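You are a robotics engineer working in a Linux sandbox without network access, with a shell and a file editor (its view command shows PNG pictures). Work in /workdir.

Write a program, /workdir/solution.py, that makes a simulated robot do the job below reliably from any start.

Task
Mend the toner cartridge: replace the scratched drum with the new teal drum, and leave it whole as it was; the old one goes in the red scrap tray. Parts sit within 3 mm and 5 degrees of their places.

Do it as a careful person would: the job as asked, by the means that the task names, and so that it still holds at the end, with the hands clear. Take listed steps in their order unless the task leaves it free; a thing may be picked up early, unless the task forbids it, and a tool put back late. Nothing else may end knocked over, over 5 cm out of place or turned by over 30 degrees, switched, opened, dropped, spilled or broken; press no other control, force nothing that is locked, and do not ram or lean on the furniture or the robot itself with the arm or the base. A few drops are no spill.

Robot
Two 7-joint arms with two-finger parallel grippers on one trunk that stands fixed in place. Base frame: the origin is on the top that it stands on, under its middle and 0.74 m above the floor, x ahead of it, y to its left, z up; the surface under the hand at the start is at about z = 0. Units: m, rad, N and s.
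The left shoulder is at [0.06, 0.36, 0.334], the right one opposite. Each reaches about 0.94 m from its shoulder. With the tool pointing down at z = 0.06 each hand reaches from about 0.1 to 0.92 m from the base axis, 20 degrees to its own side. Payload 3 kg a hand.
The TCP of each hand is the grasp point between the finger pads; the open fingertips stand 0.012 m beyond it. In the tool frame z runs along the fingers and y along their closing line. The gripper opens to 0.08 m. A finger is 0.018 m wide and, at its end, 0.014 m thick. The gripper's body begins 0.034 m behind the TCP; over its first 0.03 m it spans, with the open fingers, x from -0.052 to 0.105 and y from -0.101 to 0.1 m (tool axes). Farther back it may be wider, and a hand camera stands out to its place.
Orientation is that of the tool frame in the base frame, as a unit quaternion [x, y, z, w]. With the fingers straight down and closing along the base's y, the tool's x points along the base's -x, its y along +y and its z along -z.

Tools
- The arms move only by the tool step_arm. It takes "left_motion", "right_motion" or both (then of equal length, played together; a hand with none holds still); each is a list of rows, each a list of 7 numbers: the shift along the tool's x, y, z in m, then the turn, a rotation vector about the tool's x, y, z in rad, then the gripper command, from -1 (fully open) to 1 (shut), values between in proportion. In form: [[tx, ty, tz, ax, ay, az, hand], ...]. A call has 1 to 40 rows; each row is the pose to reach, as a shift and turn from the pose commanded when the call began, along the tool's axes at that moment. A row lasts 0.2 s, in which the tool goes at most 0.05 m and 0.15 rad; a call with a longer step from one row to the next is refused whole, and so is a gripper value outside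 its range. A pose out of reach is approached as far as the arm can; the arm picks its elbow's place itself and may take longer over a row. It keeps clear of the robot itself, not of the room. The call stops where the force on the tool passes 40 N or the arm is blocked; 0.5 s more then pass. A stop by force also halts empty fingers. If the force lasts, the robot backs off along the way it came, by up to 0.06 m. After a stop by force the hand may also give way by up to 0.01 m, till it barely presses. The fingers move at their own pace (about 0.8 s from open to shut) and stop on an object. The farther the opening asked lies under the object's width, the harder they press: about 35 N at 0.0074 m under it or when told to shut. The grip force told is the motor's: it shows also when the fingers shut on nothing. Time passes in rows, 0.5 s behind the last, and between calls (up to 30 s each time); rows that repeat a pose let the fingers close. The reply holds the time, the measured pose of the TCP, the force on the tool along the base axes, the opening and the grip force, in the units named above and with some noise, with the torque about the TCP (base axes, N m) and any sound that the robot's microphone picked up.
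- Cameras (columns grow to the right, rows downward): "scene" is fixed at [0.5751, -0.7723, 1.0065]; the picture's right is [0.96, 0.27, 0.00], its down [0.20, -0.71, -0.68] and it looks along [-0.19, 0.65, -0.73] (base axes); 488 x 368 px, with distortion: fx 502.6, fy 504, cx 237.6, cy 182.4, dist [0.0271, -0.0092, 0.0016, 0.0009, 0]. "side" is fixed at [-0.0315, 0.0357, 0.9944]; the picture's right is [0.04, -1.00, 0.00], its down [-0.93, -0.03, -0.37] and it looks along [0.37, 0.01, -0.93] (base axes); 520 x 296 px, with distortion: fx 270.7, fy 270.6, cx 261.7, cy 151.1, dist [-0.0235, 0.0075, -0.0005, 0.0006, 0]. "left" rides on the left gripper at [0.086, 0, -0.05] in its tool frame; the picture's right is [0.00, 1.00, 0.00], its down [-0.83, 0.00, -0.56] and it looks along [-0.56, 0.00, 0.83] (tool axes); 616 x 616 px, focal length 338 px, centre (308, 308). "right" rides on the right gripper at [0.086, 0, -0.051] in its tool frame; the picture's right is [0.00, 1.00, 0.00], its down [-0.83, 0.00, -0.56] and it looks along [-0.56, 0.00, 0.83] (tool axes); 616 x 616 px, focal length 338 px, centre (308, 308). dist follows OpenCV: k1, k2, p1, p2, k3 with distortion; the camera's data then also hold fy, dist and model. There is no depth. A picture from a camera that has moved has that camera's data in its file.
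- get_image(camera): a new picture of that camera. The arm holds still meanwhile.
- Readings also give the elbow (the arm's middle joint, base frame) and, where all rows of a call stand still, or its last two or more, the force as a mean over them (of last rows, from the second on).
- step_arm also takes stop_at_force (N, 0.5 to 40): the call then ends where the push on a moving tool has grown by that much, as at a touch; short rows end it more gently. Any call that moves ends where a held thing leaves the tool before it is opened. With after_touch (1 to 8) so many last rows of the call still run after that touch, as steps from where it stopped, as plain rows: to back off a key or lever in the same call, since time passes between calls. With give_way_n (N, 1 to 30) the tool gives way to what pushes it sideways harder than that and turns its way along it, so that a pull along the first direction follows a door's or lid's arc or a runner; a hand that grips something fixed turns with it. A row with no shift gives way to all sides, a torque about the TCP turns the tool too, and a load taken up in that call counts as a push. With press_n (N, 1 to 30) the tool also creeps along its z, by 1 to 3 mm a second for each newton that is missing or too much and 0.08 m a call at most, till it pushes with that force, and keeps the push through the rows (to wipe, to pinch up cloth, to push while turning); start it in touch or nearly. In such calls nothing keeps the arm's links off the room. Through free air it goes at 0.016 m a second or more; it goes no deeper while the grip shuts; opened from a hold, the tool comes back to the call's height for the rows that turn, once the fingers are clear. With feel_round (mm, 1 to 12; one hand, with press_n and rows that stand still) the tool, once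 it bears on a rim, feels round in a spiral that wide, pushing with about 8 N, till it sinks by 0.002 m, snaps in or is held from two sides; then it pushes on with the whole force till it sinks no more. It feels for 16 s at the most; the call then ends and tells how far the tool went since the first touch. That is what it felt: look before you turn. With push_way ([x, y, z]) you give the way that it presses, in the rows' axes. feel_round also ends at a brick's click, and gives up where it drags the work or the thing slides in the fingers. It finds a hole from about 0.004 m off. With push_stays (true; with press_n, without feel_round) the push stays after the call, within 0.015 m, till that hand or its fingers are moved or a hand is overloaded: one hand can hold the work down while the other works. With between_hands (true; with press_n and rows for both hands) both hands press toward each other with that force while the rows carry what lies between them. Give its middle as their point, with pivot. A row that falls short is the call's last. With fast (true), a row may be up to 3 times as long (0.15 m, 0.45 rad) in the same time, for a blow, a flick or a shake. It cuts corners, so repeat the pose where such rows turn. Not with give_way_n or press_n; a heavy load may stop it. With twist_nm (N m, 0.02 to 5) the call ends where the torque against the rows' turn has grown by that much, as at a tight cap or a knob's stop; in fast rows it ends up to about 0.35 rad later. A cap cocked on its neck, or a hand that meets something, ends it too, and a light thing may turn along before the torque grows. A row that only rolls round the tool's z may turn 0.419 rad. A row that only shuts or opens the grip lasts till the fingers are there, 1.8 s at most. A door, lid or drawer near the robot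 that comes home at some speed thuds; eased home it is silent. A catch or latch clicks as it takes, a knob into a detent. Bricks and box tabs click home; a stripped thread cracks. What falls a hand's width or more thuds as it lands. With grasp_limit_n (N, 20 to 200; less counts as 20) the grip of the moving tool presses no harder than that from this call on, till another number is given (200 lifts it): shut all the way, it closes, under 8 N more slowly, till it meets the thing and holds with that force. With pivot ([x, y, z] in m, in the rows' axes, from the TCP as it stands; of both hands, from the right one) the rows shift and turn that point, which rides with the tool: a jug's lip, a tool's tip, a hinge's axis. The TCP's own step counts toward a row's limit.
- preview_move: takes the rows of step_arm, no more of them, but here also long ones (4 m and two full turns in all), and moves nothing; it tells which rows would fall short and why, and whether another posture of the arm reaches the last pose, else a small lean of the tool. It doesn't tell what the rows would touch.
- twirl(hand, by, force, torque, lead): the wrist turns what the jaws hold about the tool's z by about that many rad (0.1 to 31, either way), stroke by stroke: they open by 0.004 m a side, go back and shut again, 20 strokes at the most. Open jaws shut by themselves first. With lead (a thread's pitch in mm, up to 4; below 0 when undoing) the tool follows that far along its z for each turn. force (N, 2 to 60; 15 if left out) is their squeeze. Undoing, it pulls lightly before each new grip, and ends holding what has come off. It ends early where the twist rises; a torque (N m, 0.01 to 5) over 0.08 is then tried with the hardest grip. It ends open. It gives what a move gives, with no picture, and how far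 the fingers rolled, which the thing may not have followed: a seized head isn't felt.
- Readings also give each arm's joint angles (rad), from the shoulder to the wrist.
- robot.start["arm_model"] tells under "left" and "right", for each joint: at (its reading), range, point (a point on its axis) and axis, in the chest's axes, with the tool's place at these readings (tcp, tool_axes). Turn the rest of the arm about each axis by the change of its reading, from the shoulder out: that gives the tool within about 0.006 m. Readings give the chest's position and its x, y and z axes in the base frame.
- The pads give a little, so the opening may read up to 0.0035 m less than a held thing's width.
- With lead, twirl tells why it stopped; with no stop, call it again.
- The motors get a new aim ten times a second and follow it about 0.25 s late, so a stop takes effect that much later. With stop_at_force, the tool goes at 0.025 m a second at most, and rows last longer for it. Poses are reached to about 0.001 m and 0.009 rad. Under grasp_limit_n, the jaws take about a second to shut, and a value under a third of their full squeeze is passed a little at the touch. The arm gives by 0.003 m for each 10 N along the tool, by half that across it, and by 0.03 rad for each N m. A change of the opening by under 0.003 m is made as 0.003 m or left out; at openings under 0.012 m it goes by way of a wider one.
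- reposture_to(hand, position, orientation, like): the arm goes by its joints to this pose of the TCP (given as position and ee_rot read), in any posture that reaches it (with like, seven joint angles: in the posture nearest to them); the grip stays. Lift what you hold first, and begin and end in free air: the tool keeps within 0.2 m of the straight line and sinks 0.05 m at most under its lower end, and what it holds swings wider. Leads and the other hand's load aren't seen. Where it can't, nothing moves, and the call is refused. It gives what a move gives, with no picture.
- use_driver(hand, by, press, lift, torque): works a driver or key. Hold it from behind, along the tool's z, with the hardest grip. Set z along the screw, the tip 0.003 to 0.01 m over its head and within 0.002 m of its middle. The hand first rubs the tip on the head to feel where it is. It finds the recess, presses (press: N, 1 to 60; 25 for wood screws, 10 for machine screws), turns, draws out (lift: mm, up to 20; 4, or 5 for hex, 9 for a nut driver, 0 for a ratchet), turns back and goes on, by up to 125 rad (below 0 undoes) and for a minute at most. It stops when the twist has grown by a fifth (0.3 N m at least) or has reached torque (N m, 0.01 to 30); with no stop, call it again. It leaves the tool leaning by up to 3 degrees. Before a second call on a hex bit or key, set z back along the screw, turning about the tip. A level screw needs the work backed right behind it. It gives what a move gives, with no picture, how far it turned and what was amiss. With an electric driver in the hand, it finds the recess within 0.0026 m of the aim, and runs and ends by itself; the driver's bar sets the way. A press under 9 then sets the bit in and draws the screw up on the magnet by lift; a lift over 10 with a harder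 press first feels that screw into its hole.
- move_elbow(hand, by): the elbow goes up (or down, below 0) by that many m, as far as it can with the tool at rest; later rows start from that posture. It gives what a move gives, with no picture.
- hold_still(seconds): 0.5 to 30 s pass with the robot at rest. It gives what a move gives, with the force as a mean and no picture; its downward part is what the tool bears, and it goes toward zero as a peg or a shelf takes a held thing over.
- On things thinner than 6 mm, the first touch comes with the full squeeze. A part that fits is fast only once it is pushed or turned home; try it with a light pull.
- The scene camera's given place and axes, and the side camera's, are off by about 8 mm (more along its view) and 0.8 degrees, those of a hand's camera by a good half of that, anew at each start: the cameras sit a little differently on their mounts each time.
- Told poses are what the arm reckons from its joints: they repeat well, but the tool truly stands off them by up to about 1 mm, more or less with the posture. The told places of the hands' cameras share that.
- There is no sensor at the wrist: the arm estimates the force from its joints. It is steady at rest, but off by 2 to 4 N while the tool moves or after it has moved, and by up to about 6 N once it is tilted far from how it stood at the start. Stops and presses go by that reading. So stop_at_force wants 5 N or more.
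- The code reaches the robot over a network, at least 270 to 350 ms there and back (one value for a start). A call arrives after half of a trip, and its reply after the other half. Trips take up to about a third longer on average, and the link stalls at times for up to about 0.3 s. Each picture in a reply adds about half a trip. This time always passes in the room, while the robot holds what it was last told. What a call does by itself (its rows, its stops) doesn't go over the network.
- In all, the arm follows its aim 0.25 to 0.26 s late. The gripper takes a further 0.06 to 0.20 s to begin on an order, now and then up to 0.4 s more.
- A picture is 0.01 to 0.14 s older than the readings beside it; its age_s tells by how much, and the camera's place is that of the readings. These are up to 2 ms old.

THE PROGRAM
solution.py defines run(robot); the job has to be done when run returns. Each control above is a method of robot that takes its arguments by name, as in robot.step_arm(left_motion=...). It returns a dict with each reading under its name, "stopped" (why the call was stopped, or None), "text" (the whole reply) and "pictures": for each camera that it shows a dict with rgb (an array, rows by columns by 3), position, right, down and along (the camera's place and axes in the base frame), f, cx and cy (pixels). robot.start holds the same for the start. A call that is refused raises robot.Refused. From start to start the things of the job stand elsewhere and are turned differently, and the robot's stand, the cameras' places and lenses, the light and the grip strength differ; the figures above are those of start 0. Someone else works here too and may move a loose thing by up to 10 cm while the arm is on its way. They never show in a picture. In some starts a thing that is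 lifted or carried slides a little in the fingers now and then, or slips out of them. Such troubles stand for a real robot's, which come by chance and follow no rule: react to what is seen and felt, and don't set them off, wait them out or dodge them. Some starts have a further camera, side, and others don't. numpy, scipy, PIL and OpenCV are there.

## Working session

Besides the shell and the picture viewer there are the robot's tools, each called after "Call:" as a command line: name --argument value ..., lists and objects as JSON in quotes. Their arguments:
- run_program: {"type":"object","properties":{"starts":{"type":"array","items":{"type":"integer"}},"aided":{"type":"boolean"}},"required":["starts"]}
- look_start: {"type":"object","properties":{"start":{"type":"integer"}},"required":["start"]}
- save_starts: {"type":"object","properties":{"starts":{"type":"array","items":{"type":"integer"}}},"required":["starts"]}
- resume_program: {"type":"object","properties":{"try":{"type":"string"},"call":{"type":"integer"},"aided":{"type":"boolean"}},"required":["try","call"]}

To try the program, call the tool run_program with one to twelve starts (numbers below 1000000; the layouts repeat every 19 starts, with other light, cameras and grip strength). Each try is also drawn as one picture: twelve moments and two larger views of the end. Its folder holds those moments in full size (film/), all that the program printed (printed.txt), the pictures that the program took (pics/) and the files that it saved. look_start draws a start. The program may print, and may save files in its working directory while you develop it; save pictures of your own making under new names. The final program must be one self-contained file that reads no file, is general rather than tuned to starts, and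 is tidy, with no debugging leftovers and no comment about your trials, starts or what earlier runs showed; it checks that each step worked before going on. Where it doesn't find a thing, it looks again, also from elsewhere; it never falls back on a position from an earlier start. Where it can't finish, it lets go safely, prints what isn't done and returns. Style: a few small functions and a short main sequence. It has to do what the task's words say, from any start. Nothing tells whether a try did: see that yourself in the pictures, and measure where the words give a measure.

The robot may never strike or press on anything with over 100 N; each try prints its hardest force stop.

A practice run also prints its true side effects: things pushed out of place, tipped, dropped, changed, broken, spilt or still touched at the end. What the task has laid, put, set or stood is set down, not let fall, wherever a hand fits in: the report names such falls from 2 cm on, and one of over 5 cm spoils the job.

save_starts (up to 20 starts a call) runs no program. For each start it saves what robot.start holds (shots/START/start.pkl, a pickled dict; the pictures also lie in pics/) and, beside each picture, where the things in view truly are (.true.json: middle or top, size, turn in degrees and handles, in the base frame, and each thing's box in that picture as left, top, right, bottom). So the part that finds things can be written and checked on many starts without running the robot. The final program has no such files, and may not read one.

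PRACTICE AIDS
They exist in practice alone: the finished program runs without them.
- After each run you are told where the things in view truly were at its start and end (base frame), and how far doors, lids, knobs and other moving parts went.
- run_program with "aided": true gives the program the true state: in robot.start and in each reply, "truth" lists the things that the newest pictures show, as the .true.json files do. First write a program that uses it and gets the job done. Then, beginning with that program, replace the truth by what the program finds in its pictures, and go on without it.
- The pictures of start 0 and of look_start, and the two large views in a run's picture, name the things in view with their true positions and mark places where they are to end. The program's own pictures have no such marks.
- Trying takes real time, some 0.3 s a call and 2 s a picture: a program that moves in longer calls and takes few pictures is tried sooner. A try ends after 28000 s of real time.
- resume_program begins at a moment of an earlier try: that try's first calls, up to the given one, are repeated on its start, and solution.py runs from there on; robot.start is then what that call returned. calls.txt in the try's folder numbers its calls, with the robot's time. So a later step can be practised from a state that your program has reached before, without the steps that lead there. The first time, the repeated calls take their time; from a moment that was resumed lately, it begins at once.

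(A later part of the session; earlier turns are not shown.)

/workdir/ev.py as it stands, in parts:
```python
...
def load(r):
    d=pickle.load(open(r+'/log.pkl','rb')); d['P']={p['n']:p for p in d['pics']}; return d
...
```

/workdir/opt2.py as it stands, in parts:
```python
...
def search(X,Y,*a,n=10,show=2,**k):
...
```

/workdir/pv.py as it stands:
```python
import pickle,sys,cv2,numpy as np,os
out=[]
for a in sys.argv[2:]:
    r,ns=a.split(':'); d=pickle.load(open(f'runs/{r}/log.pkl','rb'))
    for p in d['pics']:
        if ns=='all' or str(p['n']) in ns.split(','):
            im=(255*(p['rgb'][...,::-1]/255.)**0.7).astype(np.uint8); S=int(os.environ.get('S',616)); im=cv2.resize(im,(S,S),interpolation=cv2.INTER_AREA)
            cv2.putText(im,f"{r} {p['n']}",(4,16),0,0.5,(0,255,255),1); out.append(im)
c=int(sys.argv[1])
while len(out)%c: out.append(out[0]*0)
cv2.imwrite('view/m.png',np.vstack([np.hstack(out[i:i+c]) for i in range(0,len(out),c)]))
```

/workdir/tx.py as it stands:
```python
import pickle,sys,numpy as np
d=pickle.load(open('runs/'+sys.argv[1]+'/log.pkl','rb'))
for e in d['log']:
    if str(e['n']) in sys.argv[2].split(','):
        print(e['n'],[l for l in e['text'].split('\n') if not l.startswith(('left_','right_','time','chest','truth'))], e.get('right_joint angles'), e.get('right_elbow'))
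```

```bash
cd /workdir && cat runs/035_start3/printed.txt; python3 lg.py runs/035_start3 | cut -c1-200 | sed -n 1,400p | grep -n "" | awk 'NR>60' | head -150
```

```text
Trying again: nothing bears the guard
Trying again: the old drum slipped out of the fingers
Trying again: the right hand stopped in row 8 (right hand): the force on the tool passed its limit at 40 N (the readings are from after the stop); the commanded pose is now the measured one
Trying again: the right hand stopped in row 8 (right hand): the force on the tool passed its limit at 44 N (the readings are from after the stop); the commanded pose is now the measured one
Trying again: the right hand stopped in row 3 (right hand): the force on the tool passed its limit at 53 N (the readings are from after the stop); the commanded pose is now the measured one
vision 224 old drum [0.  0.1 3.2 0.7]
Trying again: the old drum is out of reach
vision 238 old drum [0.2 0.2 3.1 0.7]
Trying again: the old drum is out of reach
Trying again: the fingers missed the old drum
Trying again: the right hand stopped in row 8 (right hand): the force on the tool passed its limit at 40 N (the readings are from after the stop); the commanded pose is now the measured one
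Trying again: the right hand stopped in row 8 (right hand): the force on the tool passed its limit at 40 N (the readings are from after the stop); the commanded pose is now the measured one
Trying again: the old drum is out of reach
vision 321 old drum [0.2 0.1 3.1 0.7]
Trying again: the old drum is out of reach
Trying again: the right hand stopped in row 8 (right hand): the force on the tool passed its limit at 40 N (the readings are from after the stop); the commanded pose is now the measured one
Not done: a step keeps failing
61:89 156s bring>set_dow>hover>travel>move R [257.8 -63.6  97.5] e[ 0.  -0.1  1. ] o25.2 F[ 0 -1  3]  C[258. -60.  88.] -90/1
62:90 158s bring>set_dow>hover>move R [257.5 -63.6  86.5] e[-0.3 -0.1 -0. ] o25.2 F[-2 -1  5]  C[258. -60.  77.] -90/0
63:91 162s bring>set_dow>feel R [257.6 -63.7  68.2] e[-0.2 -0.2  6.1] o25.2 F[1 0 4] STOP in row 16  C[258. -60.  59.] -91/0
64:92 164s bring>release>jaws R [257.6 -63.7  68.1] e[ 0.   0.  -0.1] o32.2 F[1 0 2] 
65:93 165s bring>release>move R [257.6 -59.7 107.7] e[-0.  -0.1 -0.2] o32.2 F[ 2 -1  1] 
66:94 168s withdra>travel>move R [280.9  80.1 299.1] e[ 0.9  0.1 -0.9] o32.2 F[2 0 1] 
67:95 169s withdra R [279.8  80.2 300.2]  o32.2 F[3 0 1] 
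68:104 182s withdra>travel>move R [279.2  80.5 299.5] e[-0.8  0.5 -0.5] o79.8 F[ 2 -1  1] 
69:105 183s withdra R [280.   79.7 299.6]  o79.8 F[ 1 -1  1] 
70:110 bring>grasp>holds>reaches OK
71:111 bring>grasp>holds>reaches OK
72:112 192s bring>grasp>hover>travel>move R [195.2 176.2  88.4] e[-1.2  0.5  0.4] o32.5 F[0 0 2] 
73:113 193s bring>grasp>hover>move R [196.6 175.1  77.8] e[ 0.2 -0.6 -0.2] o32.5 F[ 0 -1  3] 
74:114 196s bring>grasp>feel R [196.8 175.5  56.3] e[ 0.4 -0.2  0.3] o32.5 F[2 0 2] 
75:115 198s bring>grasp>jaws R [196.8 175.5  56.6] e[0.  0.  0.3] o25.2 F[2 0 3]  C[258. -60.  59.] -90/0
76:116 bring>pull_of>way_to_>reaches OK
77:117 203s bring>pull_of>move L [255.   10.2  79.3] e[-0.2 -0.5  0. ] o0.0 F[ 0  1 -1] 
78:118 207s bring>pull_of>feel L [255.1   9.7  67.1] e[ 0.8  0.1 12.1] o0.0 F[-1  1  0] STOP in row 12 
79:119 209s bring>pull_of L [255.3   9.5  66.4] e[ 0.2 -0.2 -0.7] o0.0 F[-7  4 25] 
80:120 211s bring>pull_of>feel R [197.2 175.9  70. ] e[ 0.4  0.4 -0.5] o25.2 F[1 0 2] heard: pop  C[197. 173.  60.] -90/0
81:121 216s bring>pull_of>move L [496.3 404.7 442.1] e[-3.7  4.7 -7.9] o0.0 F[ 0  0 -1] 
82:122 218s bring>set_dow>hover>travel>move R [256.8 141.6  98.1] e[-0.6 -0.7  0.5] o25.2 F[0 0 2]  C[257. 139.  88.] -90/0
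83:123 220s bring>set_dow>hover>move R [257.3 142.5  87.7] e[-0.1  0.2  0.1] o25.2 F[0 0 3]  C[258. 140.  78.] -90/0
84:124 224s bring>set_dow>feel R [258.4 143.1  68.9] e[1.  0.8 5.7] o25.2 F[ 2 -2  3] STOP in row 17  C[258. 140.  59.] -90/0
85:125 226s bring>release>jaws R [257.3 142.9  69. ] e[-1.1 -0.2  0.1] o32.2 F[ 2 -1  1] 
86:126 227s bring>release>move R [257.3 142.1 109. ] e[ 0.  -0.6  0. ] o32.2 F[ 2 -2  0] 
87:127 230s withdra>travel>move R [280.   79.9 299.4] e[ 0.  -0.1 -0.6] o32.2 F[2 0 3] 
88:128 231s withdra R [280.1  79.9 299.3]  o32.2 F[2 0 3] 
89:137 244s withdra>travel>move R [278.7  79.6 299.8] e[-1.3 -0.4 -0.2] o79.8 F[1 0 3] 
90:138 246s withdra R [280.1  79.3 299.6]  o79.8 F[-1 -1  4] 
91:147 bring>grasp>holds>reaches OK
92:148 bring>grasp>holds>reaches OK
93:149 260s bring>grasp>hover>travel>move R [195.1  40.5  72.7] e[-0.7  0.8  0.2] o31.0 F[ 1 -2  3] 
94:150 262s bring>grasp>hover>move R [196.3  39.8  63.3] e[0.5 0.1 0.8] o31.0 F[1 0 2] 
95:151 264s bring>grasp>feel R [196.   39.3  39.6] e[ 0.2 -0.4 -0.9] o31.0 F[ 1 -1  2] 
96:152 266s bring>grasp>jaws R [195.9  39.3  39.6] e[-0.1  0.   0. ] o22.3 F[ 1 -2  3]  C[257. -60.  59.] -90/0 O[196.  40.  34.] -90/15
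97:153 268s bring>lift>move R [195.6  39.6  64.4] e[-0.3  0.3 -0.2] o22.3 F[2 0 0]  O[196.  40.  59.] -90/15
98:154 271s bring>set_dow>hover>travel>move R [419.6  39.7  99.4] e[-13.5   0.5  49.6] o0.0 F[ 2 -1  1] STOP in row 7 ( O[386.  38.  13.] -91/127 T[443.  40.  15.] -89/0
99:155 273s withdra>travel>move R [279.6  80.2 299.7] e[-0.4  0.2 -0.3] o0.0 F[4 1 1] 
100:156 274s withdra R [279.7  80.1 299.7]  o0.0 F[4 1 1] 
101:173 bring>grasp>holds>reaches OK
102:174 bring>grasp>holds>reaches OK
103:175 301s bring>grasp>hover>travel>move R [372.2 108.7  65.5] e[ 0.1  0.1 16.4] o31.3 F[ 1 -1  2] STOP in row 8 ( C[257. 140.  59.] -90/0
104:176 303s withdra>travel>move R [277.5  81.2 299.3] e[-2.5  1.2 -0.7] o31.3 F[3 0 2] 
105:177 305s withdra R [280.   80.2 299.5]  o31.3 F[0 0 2] 
106:190 bring>grasp>holds>reaches OK
107:191 bring>grasp>holds>reaches OK
108:192 325s bring>grasp>hover>travel>move R [372.1 108.7  65.6] e[-0.2  0.4 16.5] o30.4 F[ 4 -1  3] STOP in row 8 ( C[256. 140.  59.] -90/0 C[257. -61.  59.] -90/0 B[224.  40.  25.] -90/0
109:193 328s withdra>travel>move R [276.7  80.8 299.8] e[-3.3  0.8 -0.2] o30.4 F[ 0 -1  3] 
110:194 329s withdra R [280.1  79.7 299.4]  o30.4 F[2 0 4] 
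111:207 bring>grasp>holds>reaches OK
112:208 bring>grasp>holds>reaches OK
113:209 349s bring>grasp>hover>travel>move R [375.9 -50.9  58.2] e[-0.2  0.5  3.9] o31.3 F[ 2  0 21]  C[257. -61.  59.] -89/2
114:210 350s bring>grasp>hover>move R [373.6 -53.8  53.8] e[-2.5 -2.4  9.5] o31.3 F[ 0 -3  0] STOP in row 3 ( C[249. -68.  59.] -91/0
115:211 353s withdra>travel>move R [272.3  82.3 299.7] e[-7.7  2.3 -0.3] o31.3 F[ 0 -2  2] 
116:212 354s withdra R [279.9  80.  300.5]  o31.3 F[0 0 4] 
117:225 373s withdra>travel>move R [279.7  80.4 300.4] e[-0.3  0.4  0.4] o79.8 F[ 2 -2  3] 
118:226 374s withdra R [279.9  80.4 300.4]  o79.8 F[ 2 -2  3] 
119:239 393s withdra>travel>move R [279.8  80.5 299.8] e[-0.2  0.5 -0.2] o79.8 F[1 0 2] 
120:240 394s withdra R [279.9  80.5 300.3]  o79.8 F[ 1 -1  2] 
121:253 bring>grasp>holds>reaches OK
122:254 bring>grasp>holds>reaches OK
123:255 414s bring>grasp>hover>travel>move R [376.8 -51.8  54.6] e[ 0.8 -0.3  0.6] o30.4 F[3 0 3] 
124:256 415s bring>grasp>hover>move R [375.6 -51.3  46.2] e[-0.4  0.2  2.2] o30.4 F[ 5 -2 12] 
125:257 417s bring>grasp>feel R [375.1 -51.2  46.1] e[-8.4  0.7 22.7] o30.4 F[1 0 2] STOP in row 2 ( C[249. -67.  59.] -91/0
126:258 418s bring>grasp>release>jaws R [375.6 -51.   46.5] e[0.5 0.2 0.4] o30.4 F[1 0 1] 
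127:259 420s bring>grasp>release>move R [363.  -51.1  84.6] e[ 0.1 -0.3  0.2] o30.4 F[0 1 1] 
128:260 423s withdra>travel>move R [279.9  80.2 300.2] e[-0.1  0.2  0.2] o30.4 F[ 2 -2  1] 
129:261 424s withdra R [280.1  80.2 300.1]  o30.4 F[ 2 -2  1] 
130:274 bring>grasp>holds>reaches OK
131:275 bring>grasp>holds>reaches OK
132:276 444s bring>grasp>hover>travel>move R [371.  108.6  65.8] e[-1.2  0.1 16.8] o31.0 F[2 0 3] STOP in row 8 ( B[225.  40.  25.] -90/0
133:277 447s withdra>travel>move R [277.8  80.5 300.2] e[-2.2  0.5  0.2] o31.0 F[2 0 3] 
134:278 448s withdra R [280.2  80.6 299.8]  o31.0 F[0 1 3] 
135:291 bring>grasp>holds>reaches OK
136:292 bring>grasp>holds>reaches OK
137:293 468s bring>grasp>hover>travel>move R [372.8 109.9  66.5] e[ 0.5  1.5 17.5] o30.7 F[ 2 -1  4] STOP in row 8 (
138:294 471s withdra>travel>move R [278.5  80.5 299.8] e[-1.5  0.5 -0.2] o30.7 F[1 0 2] 
139:295 472s withdra R [280.2  79.4 299.7]  o30.7 F[0 0 3] 
140:308 491s withdra>travel>move R [279.5  79.6 299.9] e[-0.5 -0.4 -0.1] o80.0 F[ 1 -1  4] 
141:309 492s withdra R [279.7  79.5 299.8]  o80.0 F[ 1 -1  4] 
142:322 510s withdra>travel>move R [279.5  79.7 300.1] e[-0.5 -0.3  0.1] o80.0 F[ 3 -1  2] 
143:323 511s withdra R [279.9  79.9 300.3]  o80.0 F[3 0 2] 
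144:336 bring>grasp>holds>reaches OK
145:337 bring>grasp>holds>reaches OK
146:338 bring>grasp>holds>reaches OK
147:339 bring>grasp>holds>reaches OK
148:340 532s bring>grasp>hover>travel>move R [372.  127.7  81.3] e[-0.2 -0.  32.2] o31.0 F[2 0 7] STOP in row 8 ( C[256. 141.  60.] -90/4
```

```bash
cd /workdir && S=616 python3 pv.py 2 035_start3:168,170,172,186 ; ls runs/035_start3 runs/035_start3/film | head -50; python3 lg.py runs/035_start3 20 60 | cut -c1-200;  python3 lg.py runs/035_start1 20 140 | cut -c1-200 | grep -i -A1 -B2 "set_dow>feel" | head -60
```

```text
runs/035_start3:
calls.txt
film
film.png
log.pkl
pics
printed.txt
solution.py

runs/035_start3/film:
00_0s.png
01_28s.png
02_49s.png
03_80s.png
04_106s.png
05_135s.png
06_174s.png
07_218s.png
08_273s.png
09_357s.png
10_441s.png
11_532s.png
28 make_ro>reaches OK
29 make_ro>holds>reaches ow 9, 10 (row 9: the arm would meet the robot's body; short by 0.028 m and 0.0 rad; no clear posture reaches the last po
30 make_ro>holds>reaches ow 8, 9, 10 (row 8: the arm would meet the robot's body; short by 0.005 m and 0.0 rad; no clear posture reaches the last
31 make_ro>holds>reaches OK
32 make_ro>holds>reaches OK
33 make_ro>holds>reaches OK
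34 make_ro>holds>reaches OK
35 53s withdra>travel>move R [279.9  79.8 300.1] e[-0.1 -0.2  0.1] o80.0 F[3 0 2] 
36 54s withdra R [280.4  80.2 299.8]  o80.0 F[3 0 2] 
41 bring>grasp>holds>reaches OK
42 bring>grasp>holds>reaches OK
43 63s bring>grasp>hover>travel>move R [206.2  39.7  98.7] e[-0.1  0.2 -0.3] o35.1 F[3 0 2] 
44 64s bring>grasp>hover>move R [206.3  39.2  89.5] e[ 0.  -0.3  0.5] o35.1 F[1 0 4] 
45 67s bring>grasp>feel R [206.5  39.4  66.9] e[ 0.2 -0.1 -0.1] o34.8 F[0 0 4]  B[226.  40.  25.] -90/0
46 69s bring>grasp>jaws R [206.4  39.6  67. ] e[-0.1  0.2  0.1] o13.3 F[0 0 4]  C[197. 173.  46.] -90/0 C[197. -93.  46.] -90/0 G[206.  40.  57.] -90/0
47 bring>pull_of>way_to_>reaches OK
48 74s bring>pull_of>move L [261.7 151.5  82. ] e[-0.  -0.7  0.9] o0.0 F[-1  0 -1] 
49 77s bring>pull_of>feel L [261.5 150.8  67.2] e[-0.4 -0.6 11.3] o0.0 F[-1  0  1] STOP in row 12  O[197.  40.  34.] -90/15
50 80s bring>pull_of L [261.6 150.9  66.7] e[ 0.1  0.1 -0.5] o0.0 F[-6  2 25] 
51 82s bring>pull_of>feel R [206.1  39.6  80.6] e[-0.2  0.2 -0.3] o13.3 F[1 0 0] heard: pop  G[206.  40.  70.] -90/0
52 87s bring>pull_of>move L [494.8 399.1 447.2] e[-4.6 -0.7 -3.3] o0.0 F[ 1 -1 -2]  G[206.  40.  71.] -90/0
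53 89s bring>set_dow>hover>travel>move R [104.4  50.6  53.5] e[-0.6  0.5  0.5] o13.3 F[1 0 2]  G[104.  51.  43.] -90/0
54 90s bring>set_dow>hover>move R [105.4  49.9  42.6] e[ 0.4 -0.2 -0.4] o13.3 F[1 0 1]  G[106.  50.  32.] -90/0
55 92s bring>set_dow>feel R [105.7  50.2  37.3] e[ 0.7  0.1 18.7] o13.3 F[ 1 -1  2]  G[106.  51.  27.] -90/0
56 94s free_ha>set_dow>hover>travel>move R [104.   50.   53.3] e[-1.  -0.1  0.3] o13.3 F[0 0 1]  G[104.  50.  43.] -90/0
57 96s free_ha>set_dow>hover>move R [106.2  49.6  42.8] e[ 1.2 -0.5 -0.2] o13.3 F[2 0 2]  G[106.  50.  32.] -90/0
58 100s free_ha>set_dow>feel R [104.4  50.8  25.3] e[-0.6  0.7  6.7] o13.3 F[-1  0  6] STOP in row 15  G[104.  51.  15.] -90/0
59 102s free_ha>release>jaws R [104.4  50.3  25.1] e[ 0.  -0.5 -0.2] o21.5 F[0 0 3] 
60 103s free_ha>release>move R [104.6  49.7  64.6] e[-0.  -0.6 -0.5] o21.5 F[ 0 -1  1] 
84 127s bring>set_dow>hover>travel>move R [285.2 410.6  54.3] e[0.2 0.6 0.7] o13.4 F[ 0 -2 -2]  G[285. 411.  43.] -60/0
85 129s bring>set_dow>hover>move R [285.3 409.7  43.8] e[ 0.3 -0.3  0.2] o13.4 F[-1  0 -2]  G[285. 410.  33.] -60/0
86 132s bring>set_dow>feel R [284.1 407.8  27.6] e[-0.9 -2.2  8.4] o13.4 F[-1  0  0]  G[284. 409.  17.] -60/0
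87 134s free_ha>set_dow>hover>travel>move R [285.2 409.7  54.2] e[ 0.2 -0.3  0.6] o13.4 F[ 0  0 -1]  G[285. 410.  43.] -60/0
88 136s free_ha>set_dow>hover>move R [284.8 409.2  43.2] e[-0.2 -0.8 -0.4] o13.4 F[0 0 0]  G[284. 410.  32.] -60/0
89 141s free_ha>set_dow>feel R [284.8 408.7  34.2] e[-0.2 -1.3 15. ] o13.4 F[1 0 0]  G[284. 409.  23.] -60/0
90 143s free_ha>set_dow>hover>travel>move R [284.4 409.7  54.3] e[-0.6 -0.3  0.7] o13.4 F[0 0 1]  G[284. 410.  43.] -60/0
91 145s free_ha>set_dow>hover>move R [284.9 409.4  43.5] e[-0.1 -0.6 -0.1] o13.4 F[ 0  0 -1]  G[285. 410.  33.] -60/0
92 147s free_ha>set_dow>feel R [284.7 407.9  32.4] e[-0.3 -2.1 13.2] o13.4 F[-1  0 -1]  G[284. 409.  21.] -60/0
93 150s free_ha>set_dow>hover>travel>move R [284.9 410.   53.1] e[-0.1  0.  -0.5] o13.4 F[ 0  0 -2]  G[285. 411.  42.] -60/0
94 151s free_ha>set_dow>hover>move R [285.3 410.1  44.7] e[0.3 0.1 1.1] o13.4 F[-1 -1 -3]  G[285. 411.  34.] -60/0
95 155s free_ha>set_dow>feel R [283.9 407.6  25.5] e[-1.1 -2.4  6.3] o13.4 F[ 1 -1  0]  G[284. 408.  15.] -60/0
96 157s free_ha>set_dow>hover>travel>move R [285.4 409.8  53.7] e[ 0.4 -0.2  0.1] o13.4 F[1 1 0]  G[285. 411.  43.] -60/0
97 159s free_ha>set_dow>hover>move R [284.1 409.7  42.9] e[-0.9 -0.3 -0.7] o13.4 F[ 0 -1 -1]  G[284. 410.  32.] -60/0
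98 161s free_ha>set_dow>feel R [285.  408.   34.7] e[-0.  -2.  15.5] o13.4 F[ 0 -1 -2]  G[285. 409.  23.] -60/1
99 163s free_ha>set_dow>hover>travel>move R [284.5 409.9  53.4] e[-0.5 -0.1 -0.2] o13.4 F[ 0 -1 -2]  G[285. 410.  42.] -60/0
100 165s free_ha>set_dow>hover>move R [285.1 409.8  43.5] e[ 0.1 -0.2 -0.1] o13.4 F[ 0  0 -2]  G[285. 410.  32.] -60/0
101 169s free_ha>set_dow>feel R [284.6 408.1  25.6] e[-0.4 -1.9  6.4] o13.4 F[-1  0  3]  G[284. 409.  15.] -60/0
102 171s free_ha>set_dow>hover>travel>move R [285.  409.7  51.3] e[-0.  -0.3 -2.3] o13.4 F[ 0  0 -1]  G[285. 410.  40.] -60/0
103 172s free_ha>set_dow>hover>move R [285.3 410.1  44. ] e[0.3 0.1 0.4] o13.4 F[ 0 -1  0]  G[285. 411.  33.] -60/0
104 176s free_ha>set_dow>feel R [284.  408.   26.2] e[-1. -2.  7.] o13.4 F[ 0  0 -1]  G[284. 409.  15.] -60/0
105 178s free_ha>set_dow>hover>travel>move R [284.9 409.4  53.3] e[-0.1 -0.6 -0.3] o13.4 F[-1 -2  0]  G[285. 410.  42.] -60/0
106 180s free_ha>set_dow>hover>move R [284.6 410.1  44. ] e[-0.4  0.1  0.4] o13.4 F[-1  0 -2]  G[284. 411.  33.] -60/0
107 184s free_ha>set_dow>feel R [285.  407.9  25.7] e[-0.  -2.1  6.5] o13.4 F[0 0 2] STOP in row 16  G[285. 409.  15.] -60/0
108 186s free_ha>release>jaws R [285.3 408.4  25.7] e[0.3 0.5 0. ] o21.4 F[0 0 1] 
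--
138 251s bring>set_dow>hover>travel>move R [156.2 -59.1  96.9] e[-0.2 -0.7 -0.1] o25.2 F[-1 -1 -1]  C[156. -56.  87.] -90/0
139 253s bring>set_dow>hover>move R [156.5 -58.5  87. ] e[ 0.1 -0.1 -0. ] o25.2 F[-1 -1 -1]  C[157. -55.  77.] -90/0
140 257s bring>set_dow>feel R [156.  -56.9  68.5] e[-0.4  1.5  5.9] o25.2 F[0 1 0] STOP in row 15  C[156. -53.  59.] -90/0
```

View /workdir/view/m.png

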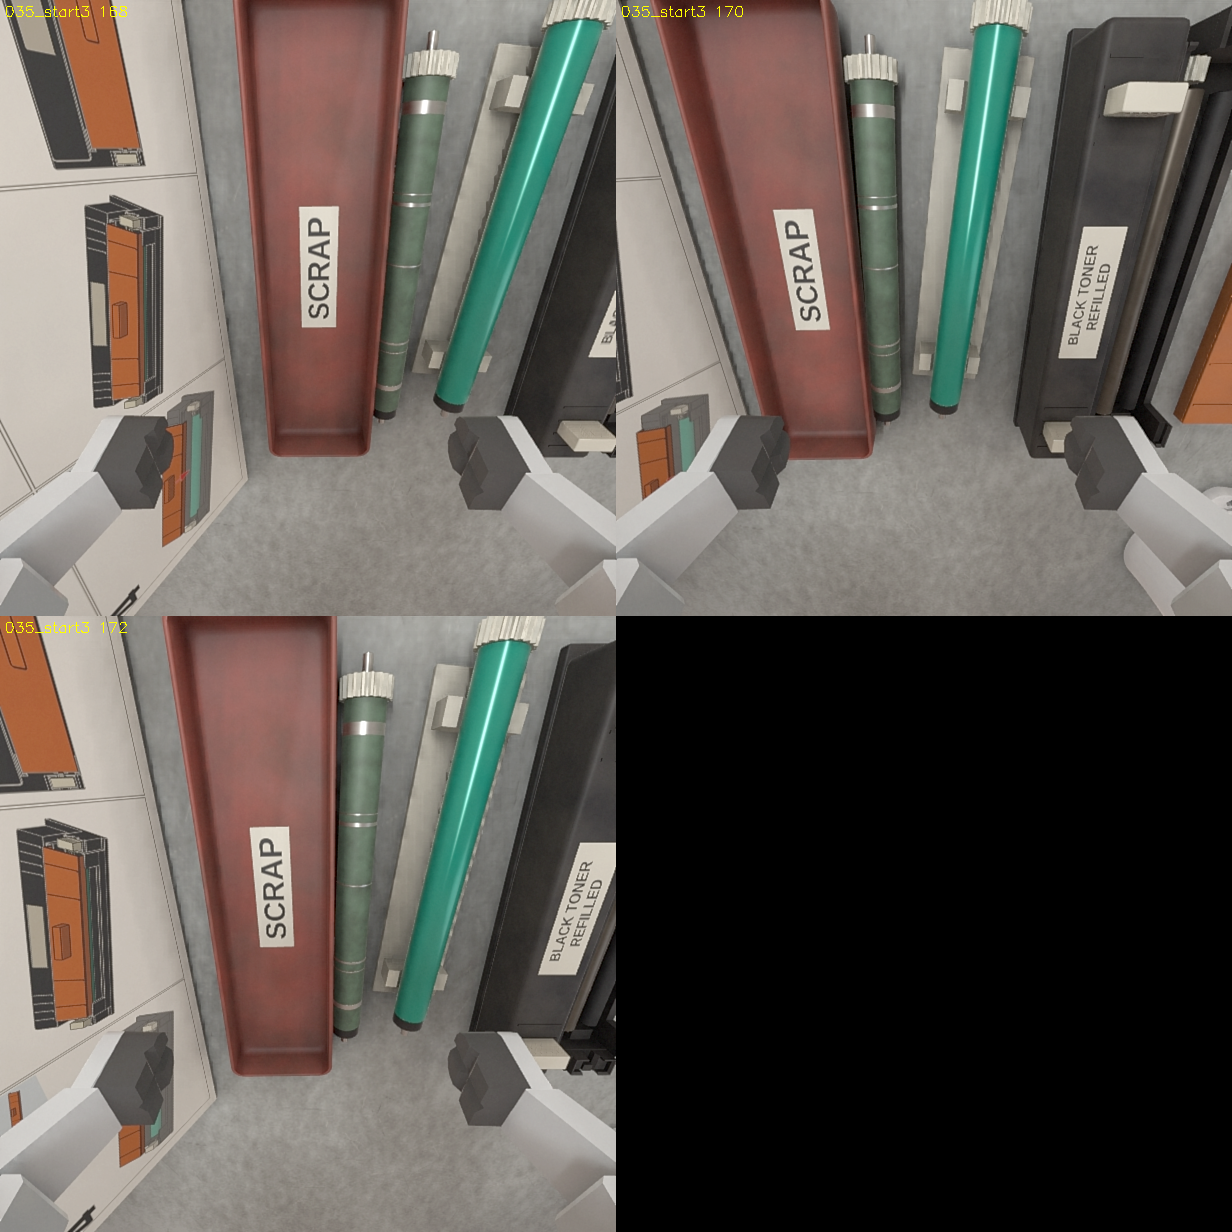

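```bash
cd /workdir && python3 tx.py 035_start3 55,58 | cut -c1-900; python3 tx.py 035_start1 86,89 | cut -c1-900
```

```text
55 ["right hand out of reach, approached as far as the arm can: row 6 (row 6: the arm would meet the robot's body; short by 0.003 m and 0.0 rad)", "right joints allow a turn about the tool's z of: [0.698, 0.0]"] [1.066, 0.342, 0.29, 2.628, -0.485, 0.209, 0.241] [0.126, -0.1911, 0.6051]
58 ["right joints allow a turn about the tool's z of: [0.698, 0.0]", "stopped in row 15 (right hand): the force on the tool changed by as much as was asked; the commanded pose now lies on the row's line, as far along as the tool got"] [1.077, 0.387, 0.269, 2.609, -0.546, 0.183, 0.295] [0.132, -0.1801, 0.5968]
86 ['right hand out of reach, approached as far as the arm can: row 12 (row 12: the arm is stretched; short by 0.003 m and 0.0 rad)', "right joints allow a turn about the tool's z of: [2.967, -2.793]"] [1.276, 1.443, 0.04, 0.485, -0.044, 1.215, -0.799] [0.1511, -0.049, 0.2919]
89 ['right hand out of reach, approached as far as the arm can: row 8 (row 8: the arm is stretched; short by 0.003 m and 0.0 rad)', "right joints allow a turn about the tool's z of: [2.967, -2.793]"] [1.271, 1.456, 0.061, 0.447, -0.07, 1.244, -0.794] [0.1509, -0.05, 0.2891]
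```

```bash
cd /workdir && python3 slips.py 035; cat runs/035_start1/printed.txt | sort | uniq -c; python3 lg.py runs/035_start1 190 250 | cut -c1-200 | grep -v withdra; echo; cat runs/035_start13/printed.txt;  python3 lg.py runs/035_start13 | grep -B3 -A3 "push_ho" | cut -c1-200 | sed -n 10,60p
```

```text
035_start1 9 carries 
     DROP  drum n204 t+4 down>hover>travel>move at[99. 51. 48.] -88/69
035_start10 8 carries
035_start12 8 carries 
     slide guard n265 t+5 down>hover>travel>move d[ 0.4 -0.7  5.4] tilt0
035_start13 9 carries
035_start3 4 carries 
     DROP  drum n154 t+4 down>hover>travel>move at[386.  38.  13.] -91/127
035_start5 8 carries
035_start6 6 carries
035_start7 6 carries
      7 Trying again: nothing bears the guard
      1 Trying again: the old drum slipped out of the fingers
      1 vision 218 old drum [ 1.1 -0.8  2.9  0.2]
      1 vision 222 old drum [ 1.2 -0.7  3.5  0.4]
196 bring>grasp>holds>reaches ow 6, 7 (row 6: the arm would meet the robot's body; short by 0.02 m and 0.0 rad; no clear posture reaches the last pose
197 bring>grasp>holds>reaches OK
198 bring>grasp>holds>reaches OK
199 355s bring>grasp>hover>travel>move R [93.7 68.2 72.8] e[-0.4 -0.9  0.3] o30.9 F[-1 -1  0] 
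200 356s bring>grasp>hover>move R [94.3 70.1 62.3] e[ 0.2  1.  -0.2] o30.9 F[-1  0 -1] 
201 359s bring>grasp>feel R [94.2 69.2 40.4] e[ 0.1  0.1 -0.1] o30.9 F[-1  0 -1] 
202 360s bring>grasp>jaws R [94.1 69.1 40.5] e[-0.1 -0.1  0.1] o22.4 F[-1  0 -1]  O[94. 45. 34.] -90/15 B[123.  45.  25.] -90/0
203 362s bring>lift>move R [94.4 68.3 65.6] e[ 0.3 -0.8  0.1] o22.4 F[ 0 -1 -2]  O[95. 44. 59.] -90/15
204 364s bring>set_dow>hover>travel>move R [176.7  84.4  99.5] e[-156.1  -29.8   48.5] o0.0 F[ 1  0 -1] STOP in row 4 ( O[99. 51. 48.] -88/69
223 bring>grasp>holds>reaches OK
224 bring>grasp>holds>reaches OK
225 392s bring>grasp>hover>travel>move R [98.1 50.8 86.8] e[-0.9 -0.2  0.3] o30.8 F[0 1 0] 
226 393s bring>grasp>hover>move R [99.5 50.9 75.9] e[ 0.5 -0.1 -0.6] o30.8 F[-1  0  1] 
227 396s bring>grasp>feel R [99.1 51.7 55.2] e[0.1 0.7 0.7] o30.8 F[-1  0 -1] 
228 398s bring>grasp>jaws R [99.  51.6 55.2] e[-0.1 -0.1  0. ] o22.4 F[-1  0  0] 
229 400s bring>lift>move R [98.8 50.8 80. ] e[-0.2 -0.8 -0.2] o22.4 F[ 0 -1 -2]  O[99. 50. 73.] -88/70
230 402s bring>set_dow>hover>travel>move R [333.6  89.2  51. ] e[ 0.8 -0.5 -0.5] o22.4 F[ 0  0 -1]  O[334.  89.  44.] -90/70
231 404s bring>set_dow>hover>move R [332.4  90.4  40.6] e[-0.4  0.7 -0.9] o22.4 F[0 0 0]  O[333.  90.  34.] -90/69
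232 408s bring>set_dow>feel R [333.2  89.4  24. ] e[ 0.4 -0.3  6.9] o22.4 F[0 0 1] STOP in row 16  O[333.  89.  17.] -90/71
233 410s bring>release>jaws R [333.1  89.4  24. ] e[-0.1  0.   0. ] o31.5 F[0 0 0]  O[331.  89.  17.] -90/79
234 411s bring>release>move R [332.9  90.1  64.1] e[-0.   0.4  0.1] o31.5 F[ 0  0 -1] 

Trying again: the cap does not go into its seat
--
217 368s bring>grasp>feel R [257.8 143.2  68.4] e[-0.2  0.3 -0.2] o31.5 F[0 0 0] 
218 370s bring>grasp>jaws R [257.9 143.1  68.4] e[ 0.1 -0.1  0. ] o25.3 F[0 1 0] 
219 372s bring>lift>move R [257.7 142.9  93.4] e[-0.2 -0.2 -0. ] o25.3 F[0 0 0]  C[258. 139.  84.] -90/0
220 374s bring>push_ho>set_dow>hover>travel>move R [196.3 176.7  83.4] e[-0.   0.5 -0.4] o25.3 F[ 0  0 -1]  C[197. 173.  74.] -90/0
221 376s bring>push_ho>set_dow>hover>move R [196.7 175.9  74.6] e[ 0.4 -0.3  0.8] o25.3 F[0 0 0]  C[197. 172.  65.] -90/0
222 381s bring>push_ho>set_dow>feel R [196.3 177.5  55.7] e[-0.   1.3 15.9] o25.3 F[0 0 1] heard: snap STOP in row 21  N[196.  41.  34.] -90/15 C[197. 174.  46.] -90/0 C[258. -59.  59.] -90/0 B[225.  
223 383s bring>release>jaws R [196.4 176.3  55.8] e[ 0.1 -1.2  0.1] o32.1 F[ 0  0 -1]  N[196.  40.  34.] -90/15 C[196. 174.  46.] -90/0 C[258. -60.  59.] -90/0
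224 384s bring>release>move R [196.3 176.4  95.5] e[-0.2  0.1 -0.3] o32.1 F[ 0  0 -1] 
225 386s withdra>travel>move R [278.7  79.6 300.4] e[-1.3 -0.4  0.4] o32.1 F[ 0 -1  0] 
--
239 405s bring>grasp>feel R [257.7 -61.3  68.1] e[-0.2  0.8  0.3] o32.5 F[0 0 0] 
240 407s bring>grasp>jaws R [257.6 -61.5  67.5] e[-0.1 -0.2 -0.6] o25.5 F[0 0 0]  C[258. -59.  60.] -90/0
241 409s bring>lift>move R [257.5 -62.2  92.4] e[-0.1 -0.7 -0.1] o25.5 F[-1  1 -1]  C[258. -60.  84.] -90/0
242 411s bring>push_ho>set_dow>hover>travel>move R [196.8 -94.1  84.4] e[0.2 0.3 0.7] o25.5 F[ 0  0 -1]  C[197. -92.  77.] -90/1
243 412s bring>push_ho>set_dow>hover>move R [196.4 -94.5  73.6] e[-0.2 -0.1 -0.1] o25.5 F[0 1 0]  C[197. -92.  66.] -90/1
244 417s bring>push_ho>set_dow>feel R [196.7 -94.3  55.6] e[ 0.1  0.1 15.9] o25.5 F[-1  0  4] STOP in row 17  C[196. 173.  46.] -90/0 C[197. -92.  47.] -90/0 B[225.  40.  25.] -90/0
245 418s bring>push_ho>set_dow>hover>travel>move R [196.9 -92.   82.9] e[ 0.3  0.4 -0.8] o25.5 F[-1  0  0]  C[197. -90.  75.] -90/1
246 420s bring>push_ho>set_dow>hover>move R [197.  -93.   73.9] e[ 0.4 -0.6  0.2] o25.5 F[0 0 0]  C[197. -91.  66.] -90/0
247 424s bring>push_ho>set_dow>feel R [196.6 -91.7  58.8] e[ 0.   0.7 19.1] o25.5 F[-1  0  2] STOP in row 16  C[196. 174.  46.] -90/0 C[197. -90.  51.] -90/0 B[225.  41.  25.] -90/0
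248 425s bring>push_ho>set_dow>hover>travel>move R [196.  -96.4  83. ] e[-0.6  0.  -0.7] o25.5 F[ 1 -1  0]  C[196. -94.  75.] -90/1
249 427s bring>push_ho>set_dow>hover>move R [197.  -97.   73.6] e[ 0.4 -0.6 -0.1] o25.5 F[ 0  0 -1]  C[197. -95.  66.] -90/0
250 431s bring>push_ho>set_dow>feel R [196.4 -96.1  55.4] e[-0.2  0.3 15.7] o25.5 F[0 0 4] STOP in row 18  N[196.  39.  34.] -90/15 C[196. 172.  46.] -90/0 C[196. -94.  47.] -90/0 B[225.  39.  25.] -9
251 433s free_ha>set_dow>hover>travel>move R [257.6 -61.7  96.3] e[-0.1 -0.5 -0.4] o25.5 F[0 0 0]  C[258. -60.  88.] -90/0
252 434s free_ha>set_dow>hover>move R [257.5 -60.9  87. ] e[-0.2  0.3  0.3] o25.5 F[1 0 0]  C[258. -59.  79.] -90/0
253 439s free_ha>set_dow>feel R [258.3 -60.7  67.1] e[0.6 0.5 4.8] o25.5 F[0 0 1] STOP in row 16  C[258. -59.  59.] -90/0
--
270 464s bring>grasp>feel R [257.4 -61.6  67.7] e[-0.9  0.3 -0.1] o31.7 F[-1  0  0] 
271 466s bring>grasp>jaws R [257.9 -61.6  67.6] e[ 0.5  0.  -0.1] o25.5 F[-1  0  0] 
272 468s bring>lift>move R [258.2 -62.3  92.4] e[ 0.3 -0.7 -0.2] o25.5 F[-1 -1 -1]  C[258. -60.  84.] -90/0
273 469s bring>push_ho>set_dow>hover>travel>move R [195.4 -96.3  84.3] e[-0.6  0.   0.5] o25.5 F[0 0 0]  C[195. -94.  76.] -90/0
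274 471s bring>push_ho>set_dow>hover>move R [196.4 -94.7  73.9] e[0.4 1.6 0.1] o25.5 F[-1  0  0]  C[196. -93.  65.] -90/0
275 475s bring>push_ho>set_dow>feel R [196.  -97.1  55.1] e[ 0.  -0.8 15.3] o25.5 F[ 1  0 -5] heard: snap STOP in row 17  N[195.  38.  34.] -90/15 C[196. 171.  46.] -90/0 C[196. -95.  47.] -90/0 B[224
276 477s bring>release>jaws R [196.  -96.9  55.1] e[0.  0.2 0. ] o32.5 F[-1 -1  0]  C[195. -95.  46.] -90/0
277 478s bring>release>move R [195.6 -93.   95. ] e[-0.4 -0.3  0.1] o32.5 F[-1 -1 -1] 
278 481s withdra>travel>move R [281.   79.8 299.3] e[ 1.  -0.2 -0.7] o32.5 F[-1  1  0] 
--
292 501s bring>grasp>feel R [319.9 310.6  26.9] e[-0.2  0.3  0.5] o34.8 F[-1  0  0] 
293 503s bring>grasp>jaws R [319.9 310.6  27. ] e[0.  0.  0.1] o13.5 F[-1  0  0] 
294 505s bring>lift>move R [320.2 310.3  51.9] e[ 0.3 -0.3 -0.1] o13.5 F[-1 -1 -1]  G[321. 309.  39.] -90/0
295 509s bring>push_ho>set_dow>hover>travel>move R [201.6  40.6  96.7] e[-1.9  1.3  1.1] o13.5 F[-1  0 -1]  G[202.  39.  84.] -90/1
296 510s bring>push_ho>set_dow>hover>move R [203.9  39.5  85.3] e[ 0.4  0.2 -0.3] o13.5 F[ 0  1 -1]  G[204.  38.  73.] -90/1
297 515s bring>push_ho>set_dow>feel R [203.7  39.4  69.1] e[ 0.2  0.1 17.5] o13.5 F[-2  2  0] heard: snap STOP in row 19  C[195. 171.  46.] -90/0 C[194. -95.  46.] -90/0 G[204.  38.  57.] -90/0 B[223.
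298 517s bring>release>jaws R [203.4  38.4  69. ] e[-0.3 -1.  -0.1] o35.5 F[ 0  1 -1]  C[195. -95.  46.] -90/0
299 518s bring>release>move R [203.7  38.4 108.5] e[ 0.2  0.1 -0.5] o35.5 F[0 0 0] 
300 521s finish>travel>move R [279.9  79.3 300.3] e[-0.1 -0.7  0.3] o35.5 F[ 0  0 -1] 
```

```bash
cd /workdir && cat tg.py; python3 - <<'E'
import json,glob
for s in (0,1,2,5,10,12,13):
    f=sorted(glob.glob(f'shots/{s}/pics/*scene*.true.json'))
    d=json.load(open(f[0]))
    things=d if isinstance(d,list) else d.get('things',d)
    print(s,[(t['name'][:12],[round(x*1000) for x in t.get('centre',t.get('top',[]))],[round(x*1000) for x in t.get('size',[])],round(t.get('yaw',0))) for t in things if t['name'] not in('bearing cap','drum guard','scratched drum')])
E
```

```text
exec(open('main.py').read())
np.set_printoptions(precision=3,suppress=True)
class Rb:
    start={f'{s}_{k}':v for s in('left','right') for k,v in (('position',[.3,0,.3]),('ee_rot',[0,1,0,0]),('opening',.08))}
j=Job(Rb()); j.right.reaches=lambda *a:True
j.body=np.array([.198,.04,0,90,0,0.]); j.tray=np.array([.438,.04,.03,90,0,0.]); j.new.pose=j.spare=np.array([.323,.057,.026,90,0,0.]); j.free_place=np.array([.105,.11,.01,90,0,0.])
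for p in j.parts[:4]: p.pose=beside(j.body,p.seat)
def show(p,g,t): 
    H=list(j.holds(p,p.pose,g)); print(t,len(H),[(tuple(h.offset),h.spin) for h in H[:3]])
for p in j.parts[:4]: show(p,p.rest(),p.thing.name+' off'); p.pose=p.rest()
keep=j.new.pose
for y in (-.025,.0,.1,.116):
    j.new.pose=np.array([.325,y,.026,90,0,0.]); show(j.new,beside(j.body,DRUM_SEAT),f'new {y}')
j.new.pose=np.array([.2215,.037,.045,90,0,0.]); show(j.new,beside(j.body,DRUM_SEAT),'new in cavity')
j.new.pose=np.array([.293,.037,.014,90,0,0.]); show(j.new,beside(j.body,DRUM_SEAT),'new behind')
for p in (j.new,*j.caps[::-1],j.guard): show(p,beside(j.body,p.seat),p.thing.name+' on'); q=p.pose; p.pose=beside(j.body,p.seat)
j.guard.pose=np.array([.105,.0,.011,90,0,0]); show(j.guard,j.free_place,'fetch')
0 [('new teal dru', [338, 96, 26], [268, 29, 29], -84), ('tray', [438, 40, 4], [304, 78], -90), ('cartridge le', [611, 96, 133], [420, 193, 265], -92), ('key chart', [529, -410, 133], [420, 193, 265], -90), ('red scrap tr', [438, 40, 15], [310, 84, 30], -90), ('drum cradle', [338, 96, 12], [220, 52, 24], -84), ('six key cap', [334, -208, 14], [18, 18, 18], -90), ('lock key cap', [334, -250, 14], [18, 18, 18], -90)]
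1 [('new teal dru', [242, 133, 26], [268, 29, 29], -96), ('tray', [338, 90, 4], [304, 78], -90), ('cartridge le', [511, 126, 133], [420, 193, 265], -87), ('red scrap tr', [338, 90, 15], [310, 84, 30], -90)]
2 [('new teal dru', [323, 107, 26], [268, 29, 29], -90), ('tray', [438, 90, 4], [304, 78], -90), ('cartridge le', [610, 90, 133], [420, 193, 265], -90), ('red scrap tr', [438, 90, 15], [310, 84, 30], -90), ('key chart', [529, -360, 133], [420, 193, 265], -90), ('six key cap', [334, -158, 14], [18, 18, 18], -90), ('lock key cap', [334, -200, 14], [18, 18, 18], -90), ('zero key cap', [292, -150, 14], [37, 18, 18], -90), ('drum cradle', [323, 107, 12], [220, 52, 24], -90), ('key drying r', [296, -200, 7], [148, 140, 13], -90), ('back key cap', [250, -158, 14], [18, 18, 18], -90), ('eight key ca', [250, -200, 14], [18, 18, 18], -90)]
5 [('new teal dru', [277, 48, 26], [268, 29, 29], -90), ('tray', [388, 90, 4], [304, 78], -90), ('cartridge le', [555, 131, 133], [420, 193, 265], -87), ('red scrap tr', [388, 90, 15], [310, 84, 30], -90), ('drum cradle', [277, 48, 12], [220, 52, 24], -90), ('six key cap', [284, -158, 14], [18, 18, 18], -90), ('lock key cap', [284, -200, 14], [18, 18, 18], -90), ('zero key cap', [242, -150, 14], [37, 18, 18], -90), ('refilled ton', [177, 90, 25], [282, 103, 50], -90), ('point key ca', [284, -242, 14], [18, 18, 18], -90), ('minus key ca', [242, -200, 14], [18, 18, 18], -90), ('key drying r', [246, -200, 7], [148, 140, 13], -90)]
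10 [('new teal dru', [335, 100, 26], [268, 29, 29], -96), ('tray', [438, 140, 4], [304, 78], -90), ('cartridge le', [624, 143, 133], [420, 193, 265], -89), ('red scrap tr', [438, 140, 15], [310, 84, 30], -90), ('key chart', [529, -310, 133], [420, 193, 265], -90), ('six key cap', [334, -108, 14], [18, 18, 18], -90), ('lock key cap', [334, -150, 14], [18, 18, 18], -90), ('drum cradle', [335, 100, 12], [220, 52, 24], -96), ('zero key cap', [292, -100, 14], [37, 18, 18], -90), ('point key ca', [334, -192, 14], [18, 18, 18], -90), ('minus key ca', [292, -150, 14], [18, 18, 18], -90), ('key drying r', [296, -150, 7], [148, 140, 13], -90)]
12 [('new teal dru', [279, -25, 26], [268, 29, 29], -94), ('tray', [388, 40, 4], [304, 78], -90), ('cartridge le', [556, 139, 133], [420, 193, 265], -87), ('key chart', [479, -410, 133], [420, 193, 265], -90), ('six key cap', [284, -208, 14], [18, 18, 18], -90), ('lock key cap', [284, -250, 14], [18, 18, 18], -90), ('point key ca', [284, -292, 14], [18, 18, 18], -90), ('zero key cap', [242, -200, 14], [37, 18, 18], -90), ('minus key ca', [242, -250, 14], [18, 18, 18], -90), ('red scrap tr', [388, 40, 15], [310, 84, 30], -90), ('key drying r', [246, -250, 7], [148, 140, 13], -90), ('drum cradle', [279, -25, 12], [220, 52, 24], -94)]
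13 [('new teal dru', [117, 3, 13], [268, 29, 29], -96), ('tray', [438, 40, 4], [304, 78], -90), ('key chart', [529, -410, 133], [420, 193, 265], -90), ('cartridge le', [601, 91, 133], [420, 193, 265], -92), ('six key cap', [334, -208, 14], [18, 18, 18], -90), ('lock key cap', [334, -250, 14], [18, 18, 18], -90), ('red scrap tr', [438, 40, 15], [310, 84, 30], -90), ('point key ca', [334, -292, 14], [18, 18, 18], -90), ('zero key cap', [292, -200, 14], [37, 18, 18], -90), ('minus key ca', [292, -250, 14], [18, 18, 18], -90), ('key drying r', [296, -250, 7], [148, 140, 13], -90), ('two key cap', [292, -292, 14], [18, 18, 18], -90), ('drum cradle', [338, 40, 12], [220, 52, 24], -90)]
```

```bash
cd /workdir && cat > ph.py <<'E'
import pickle,glob,sys,re,numpy as np
for r in sorted(sum([glob.glob(f'runs/{a}_start*') for a in sys.argv[1:]],[])):
    try: d=pickle.load(open(r+'/log.pkl','rb'))
    except: continue
    out=[]
    for e in d['log']:
        if 'push_home' in e['stack'] and e['stack'].endswith('feel') and e['opts'].get('stop_at_force',0)>20:
            m=re.search(r'row (\d+)',e['stopped'] or '')
            out.append(f"{'G' if e['right_opening']<.02 else 'C'}y{e['right_position'][1]*1000:.0f}:r{m[1] if m else '-'}{'' if 'snap' in e['text'] else ' NOSNAP'}")
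    print(r[5:],*out)
E
python3 ph.py 032 033 035; python3 tx.py 035_start13 222,244,250,275 | cut -c1-600
```

```text
032_start0
032_start1
032_start10
032_start12
032_start2
032_start5
033_start0 Cy177:r22 Cy-97:r17 Gy41:r21
033_start1 Cy202:r23 NOSNAP Cy205:r20 NOSNAP Cy201:r22 Cy-71:r15 NOSNAP Cy-69:r16 NOSNAP Cy-73:r- NOSNAP Cy-71:r17 Gy66:r19
033_start12 Cy176:r22 Cy-95:r18 Gy-69:r15
033_start13 Cy179:r21 Cy-93:r17 Gy43:r20
033_start14 Cy177:r23 Cy-96:r19 Gy41:r19
033_start17 Cy231:r23 Cy-41:r19 Gy96:r19
033_start18 Cy176:r23 Cy-95:r17 Gy41:r17
033_start2 Cy227:r21 Cy-45:r18 Gy92:r20
033_start3 Cy177:r23 Cy-94:r17 Gy40:r15
033_start5
033_start6
033_start7 Cy176:r21 Cy-96:r18
035_start1 Cy182:r21 Cy-92:r14 Gy44:r16
035_start10 Cy231:r22 Cy-40:r19 Gy97:r21
035_start12 Cy176:r22 Cy-96:r13 Gy41:r15
035_start13 Cy178:r21 Cy-94:r17 NOSNAP Cy-92:r16 NOSNAP Cy-96:r18 NOSNAP Cy-97:r17 Gy39:r19
035_start3
035_start5 Cy184:r21 Cy-88:r17 Gy47:r18
035_start6 Cy167:r21 Cy-105:r13 Cy30:r17
035_start7 Cy176:r22 Cy-97:r17 Cy40:r19
222 ["right joints allow a turn about the tool's z of: [2.793, -4.189]", 'heard: snap', "stopped in row 21 (right hand): the force on the tool changed by as much as was asked; the commanded pose now lies on the row's line, as far along as the tool got"] [0.948, 0.536, 0.344, 2.175, -0.375, 0.487, 0.009] [0.17, -0.159, 0.5661]
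244 ["right joints allow a turn about the tool's z of: [2.269, -3.665]", "stopped in row 17 (right hand): the force on the tool changed by as much as was asked; the commanded pose now lies on the row's line, as far along as the tool got"] [0.648, 0.089, 0.365, 2.941, -0.415, 0.223, -0.148] [0.126, -0.273, 0.642]
250 ["right joints allow a turn about the tool's z of: [2.269, -3.665]", "stopped in row 18 (right hand): the force on the tool changed by as much as was asked; the commanded pose now lies on the row's line, as far along as the tool got"] [0.562, 0.091, 0.442, 2.941, -0.442, 0.232, -0.138] [0.1278, -0.2749, 0.6419]
275 ["right joints allow a turn about the tool's z of: [2.269, -3.665]", 'heard: snap', "stopped in row 17 (right hand): the force on the tool changed by as much as was asked; the commanded pose now lies on the row's line, as far along as the tool got"] [0.649, 0.086, 0.363, 2.95, -0.408, 0.22, -0.159] [0.1249, -0.2739, 0.6421]
```

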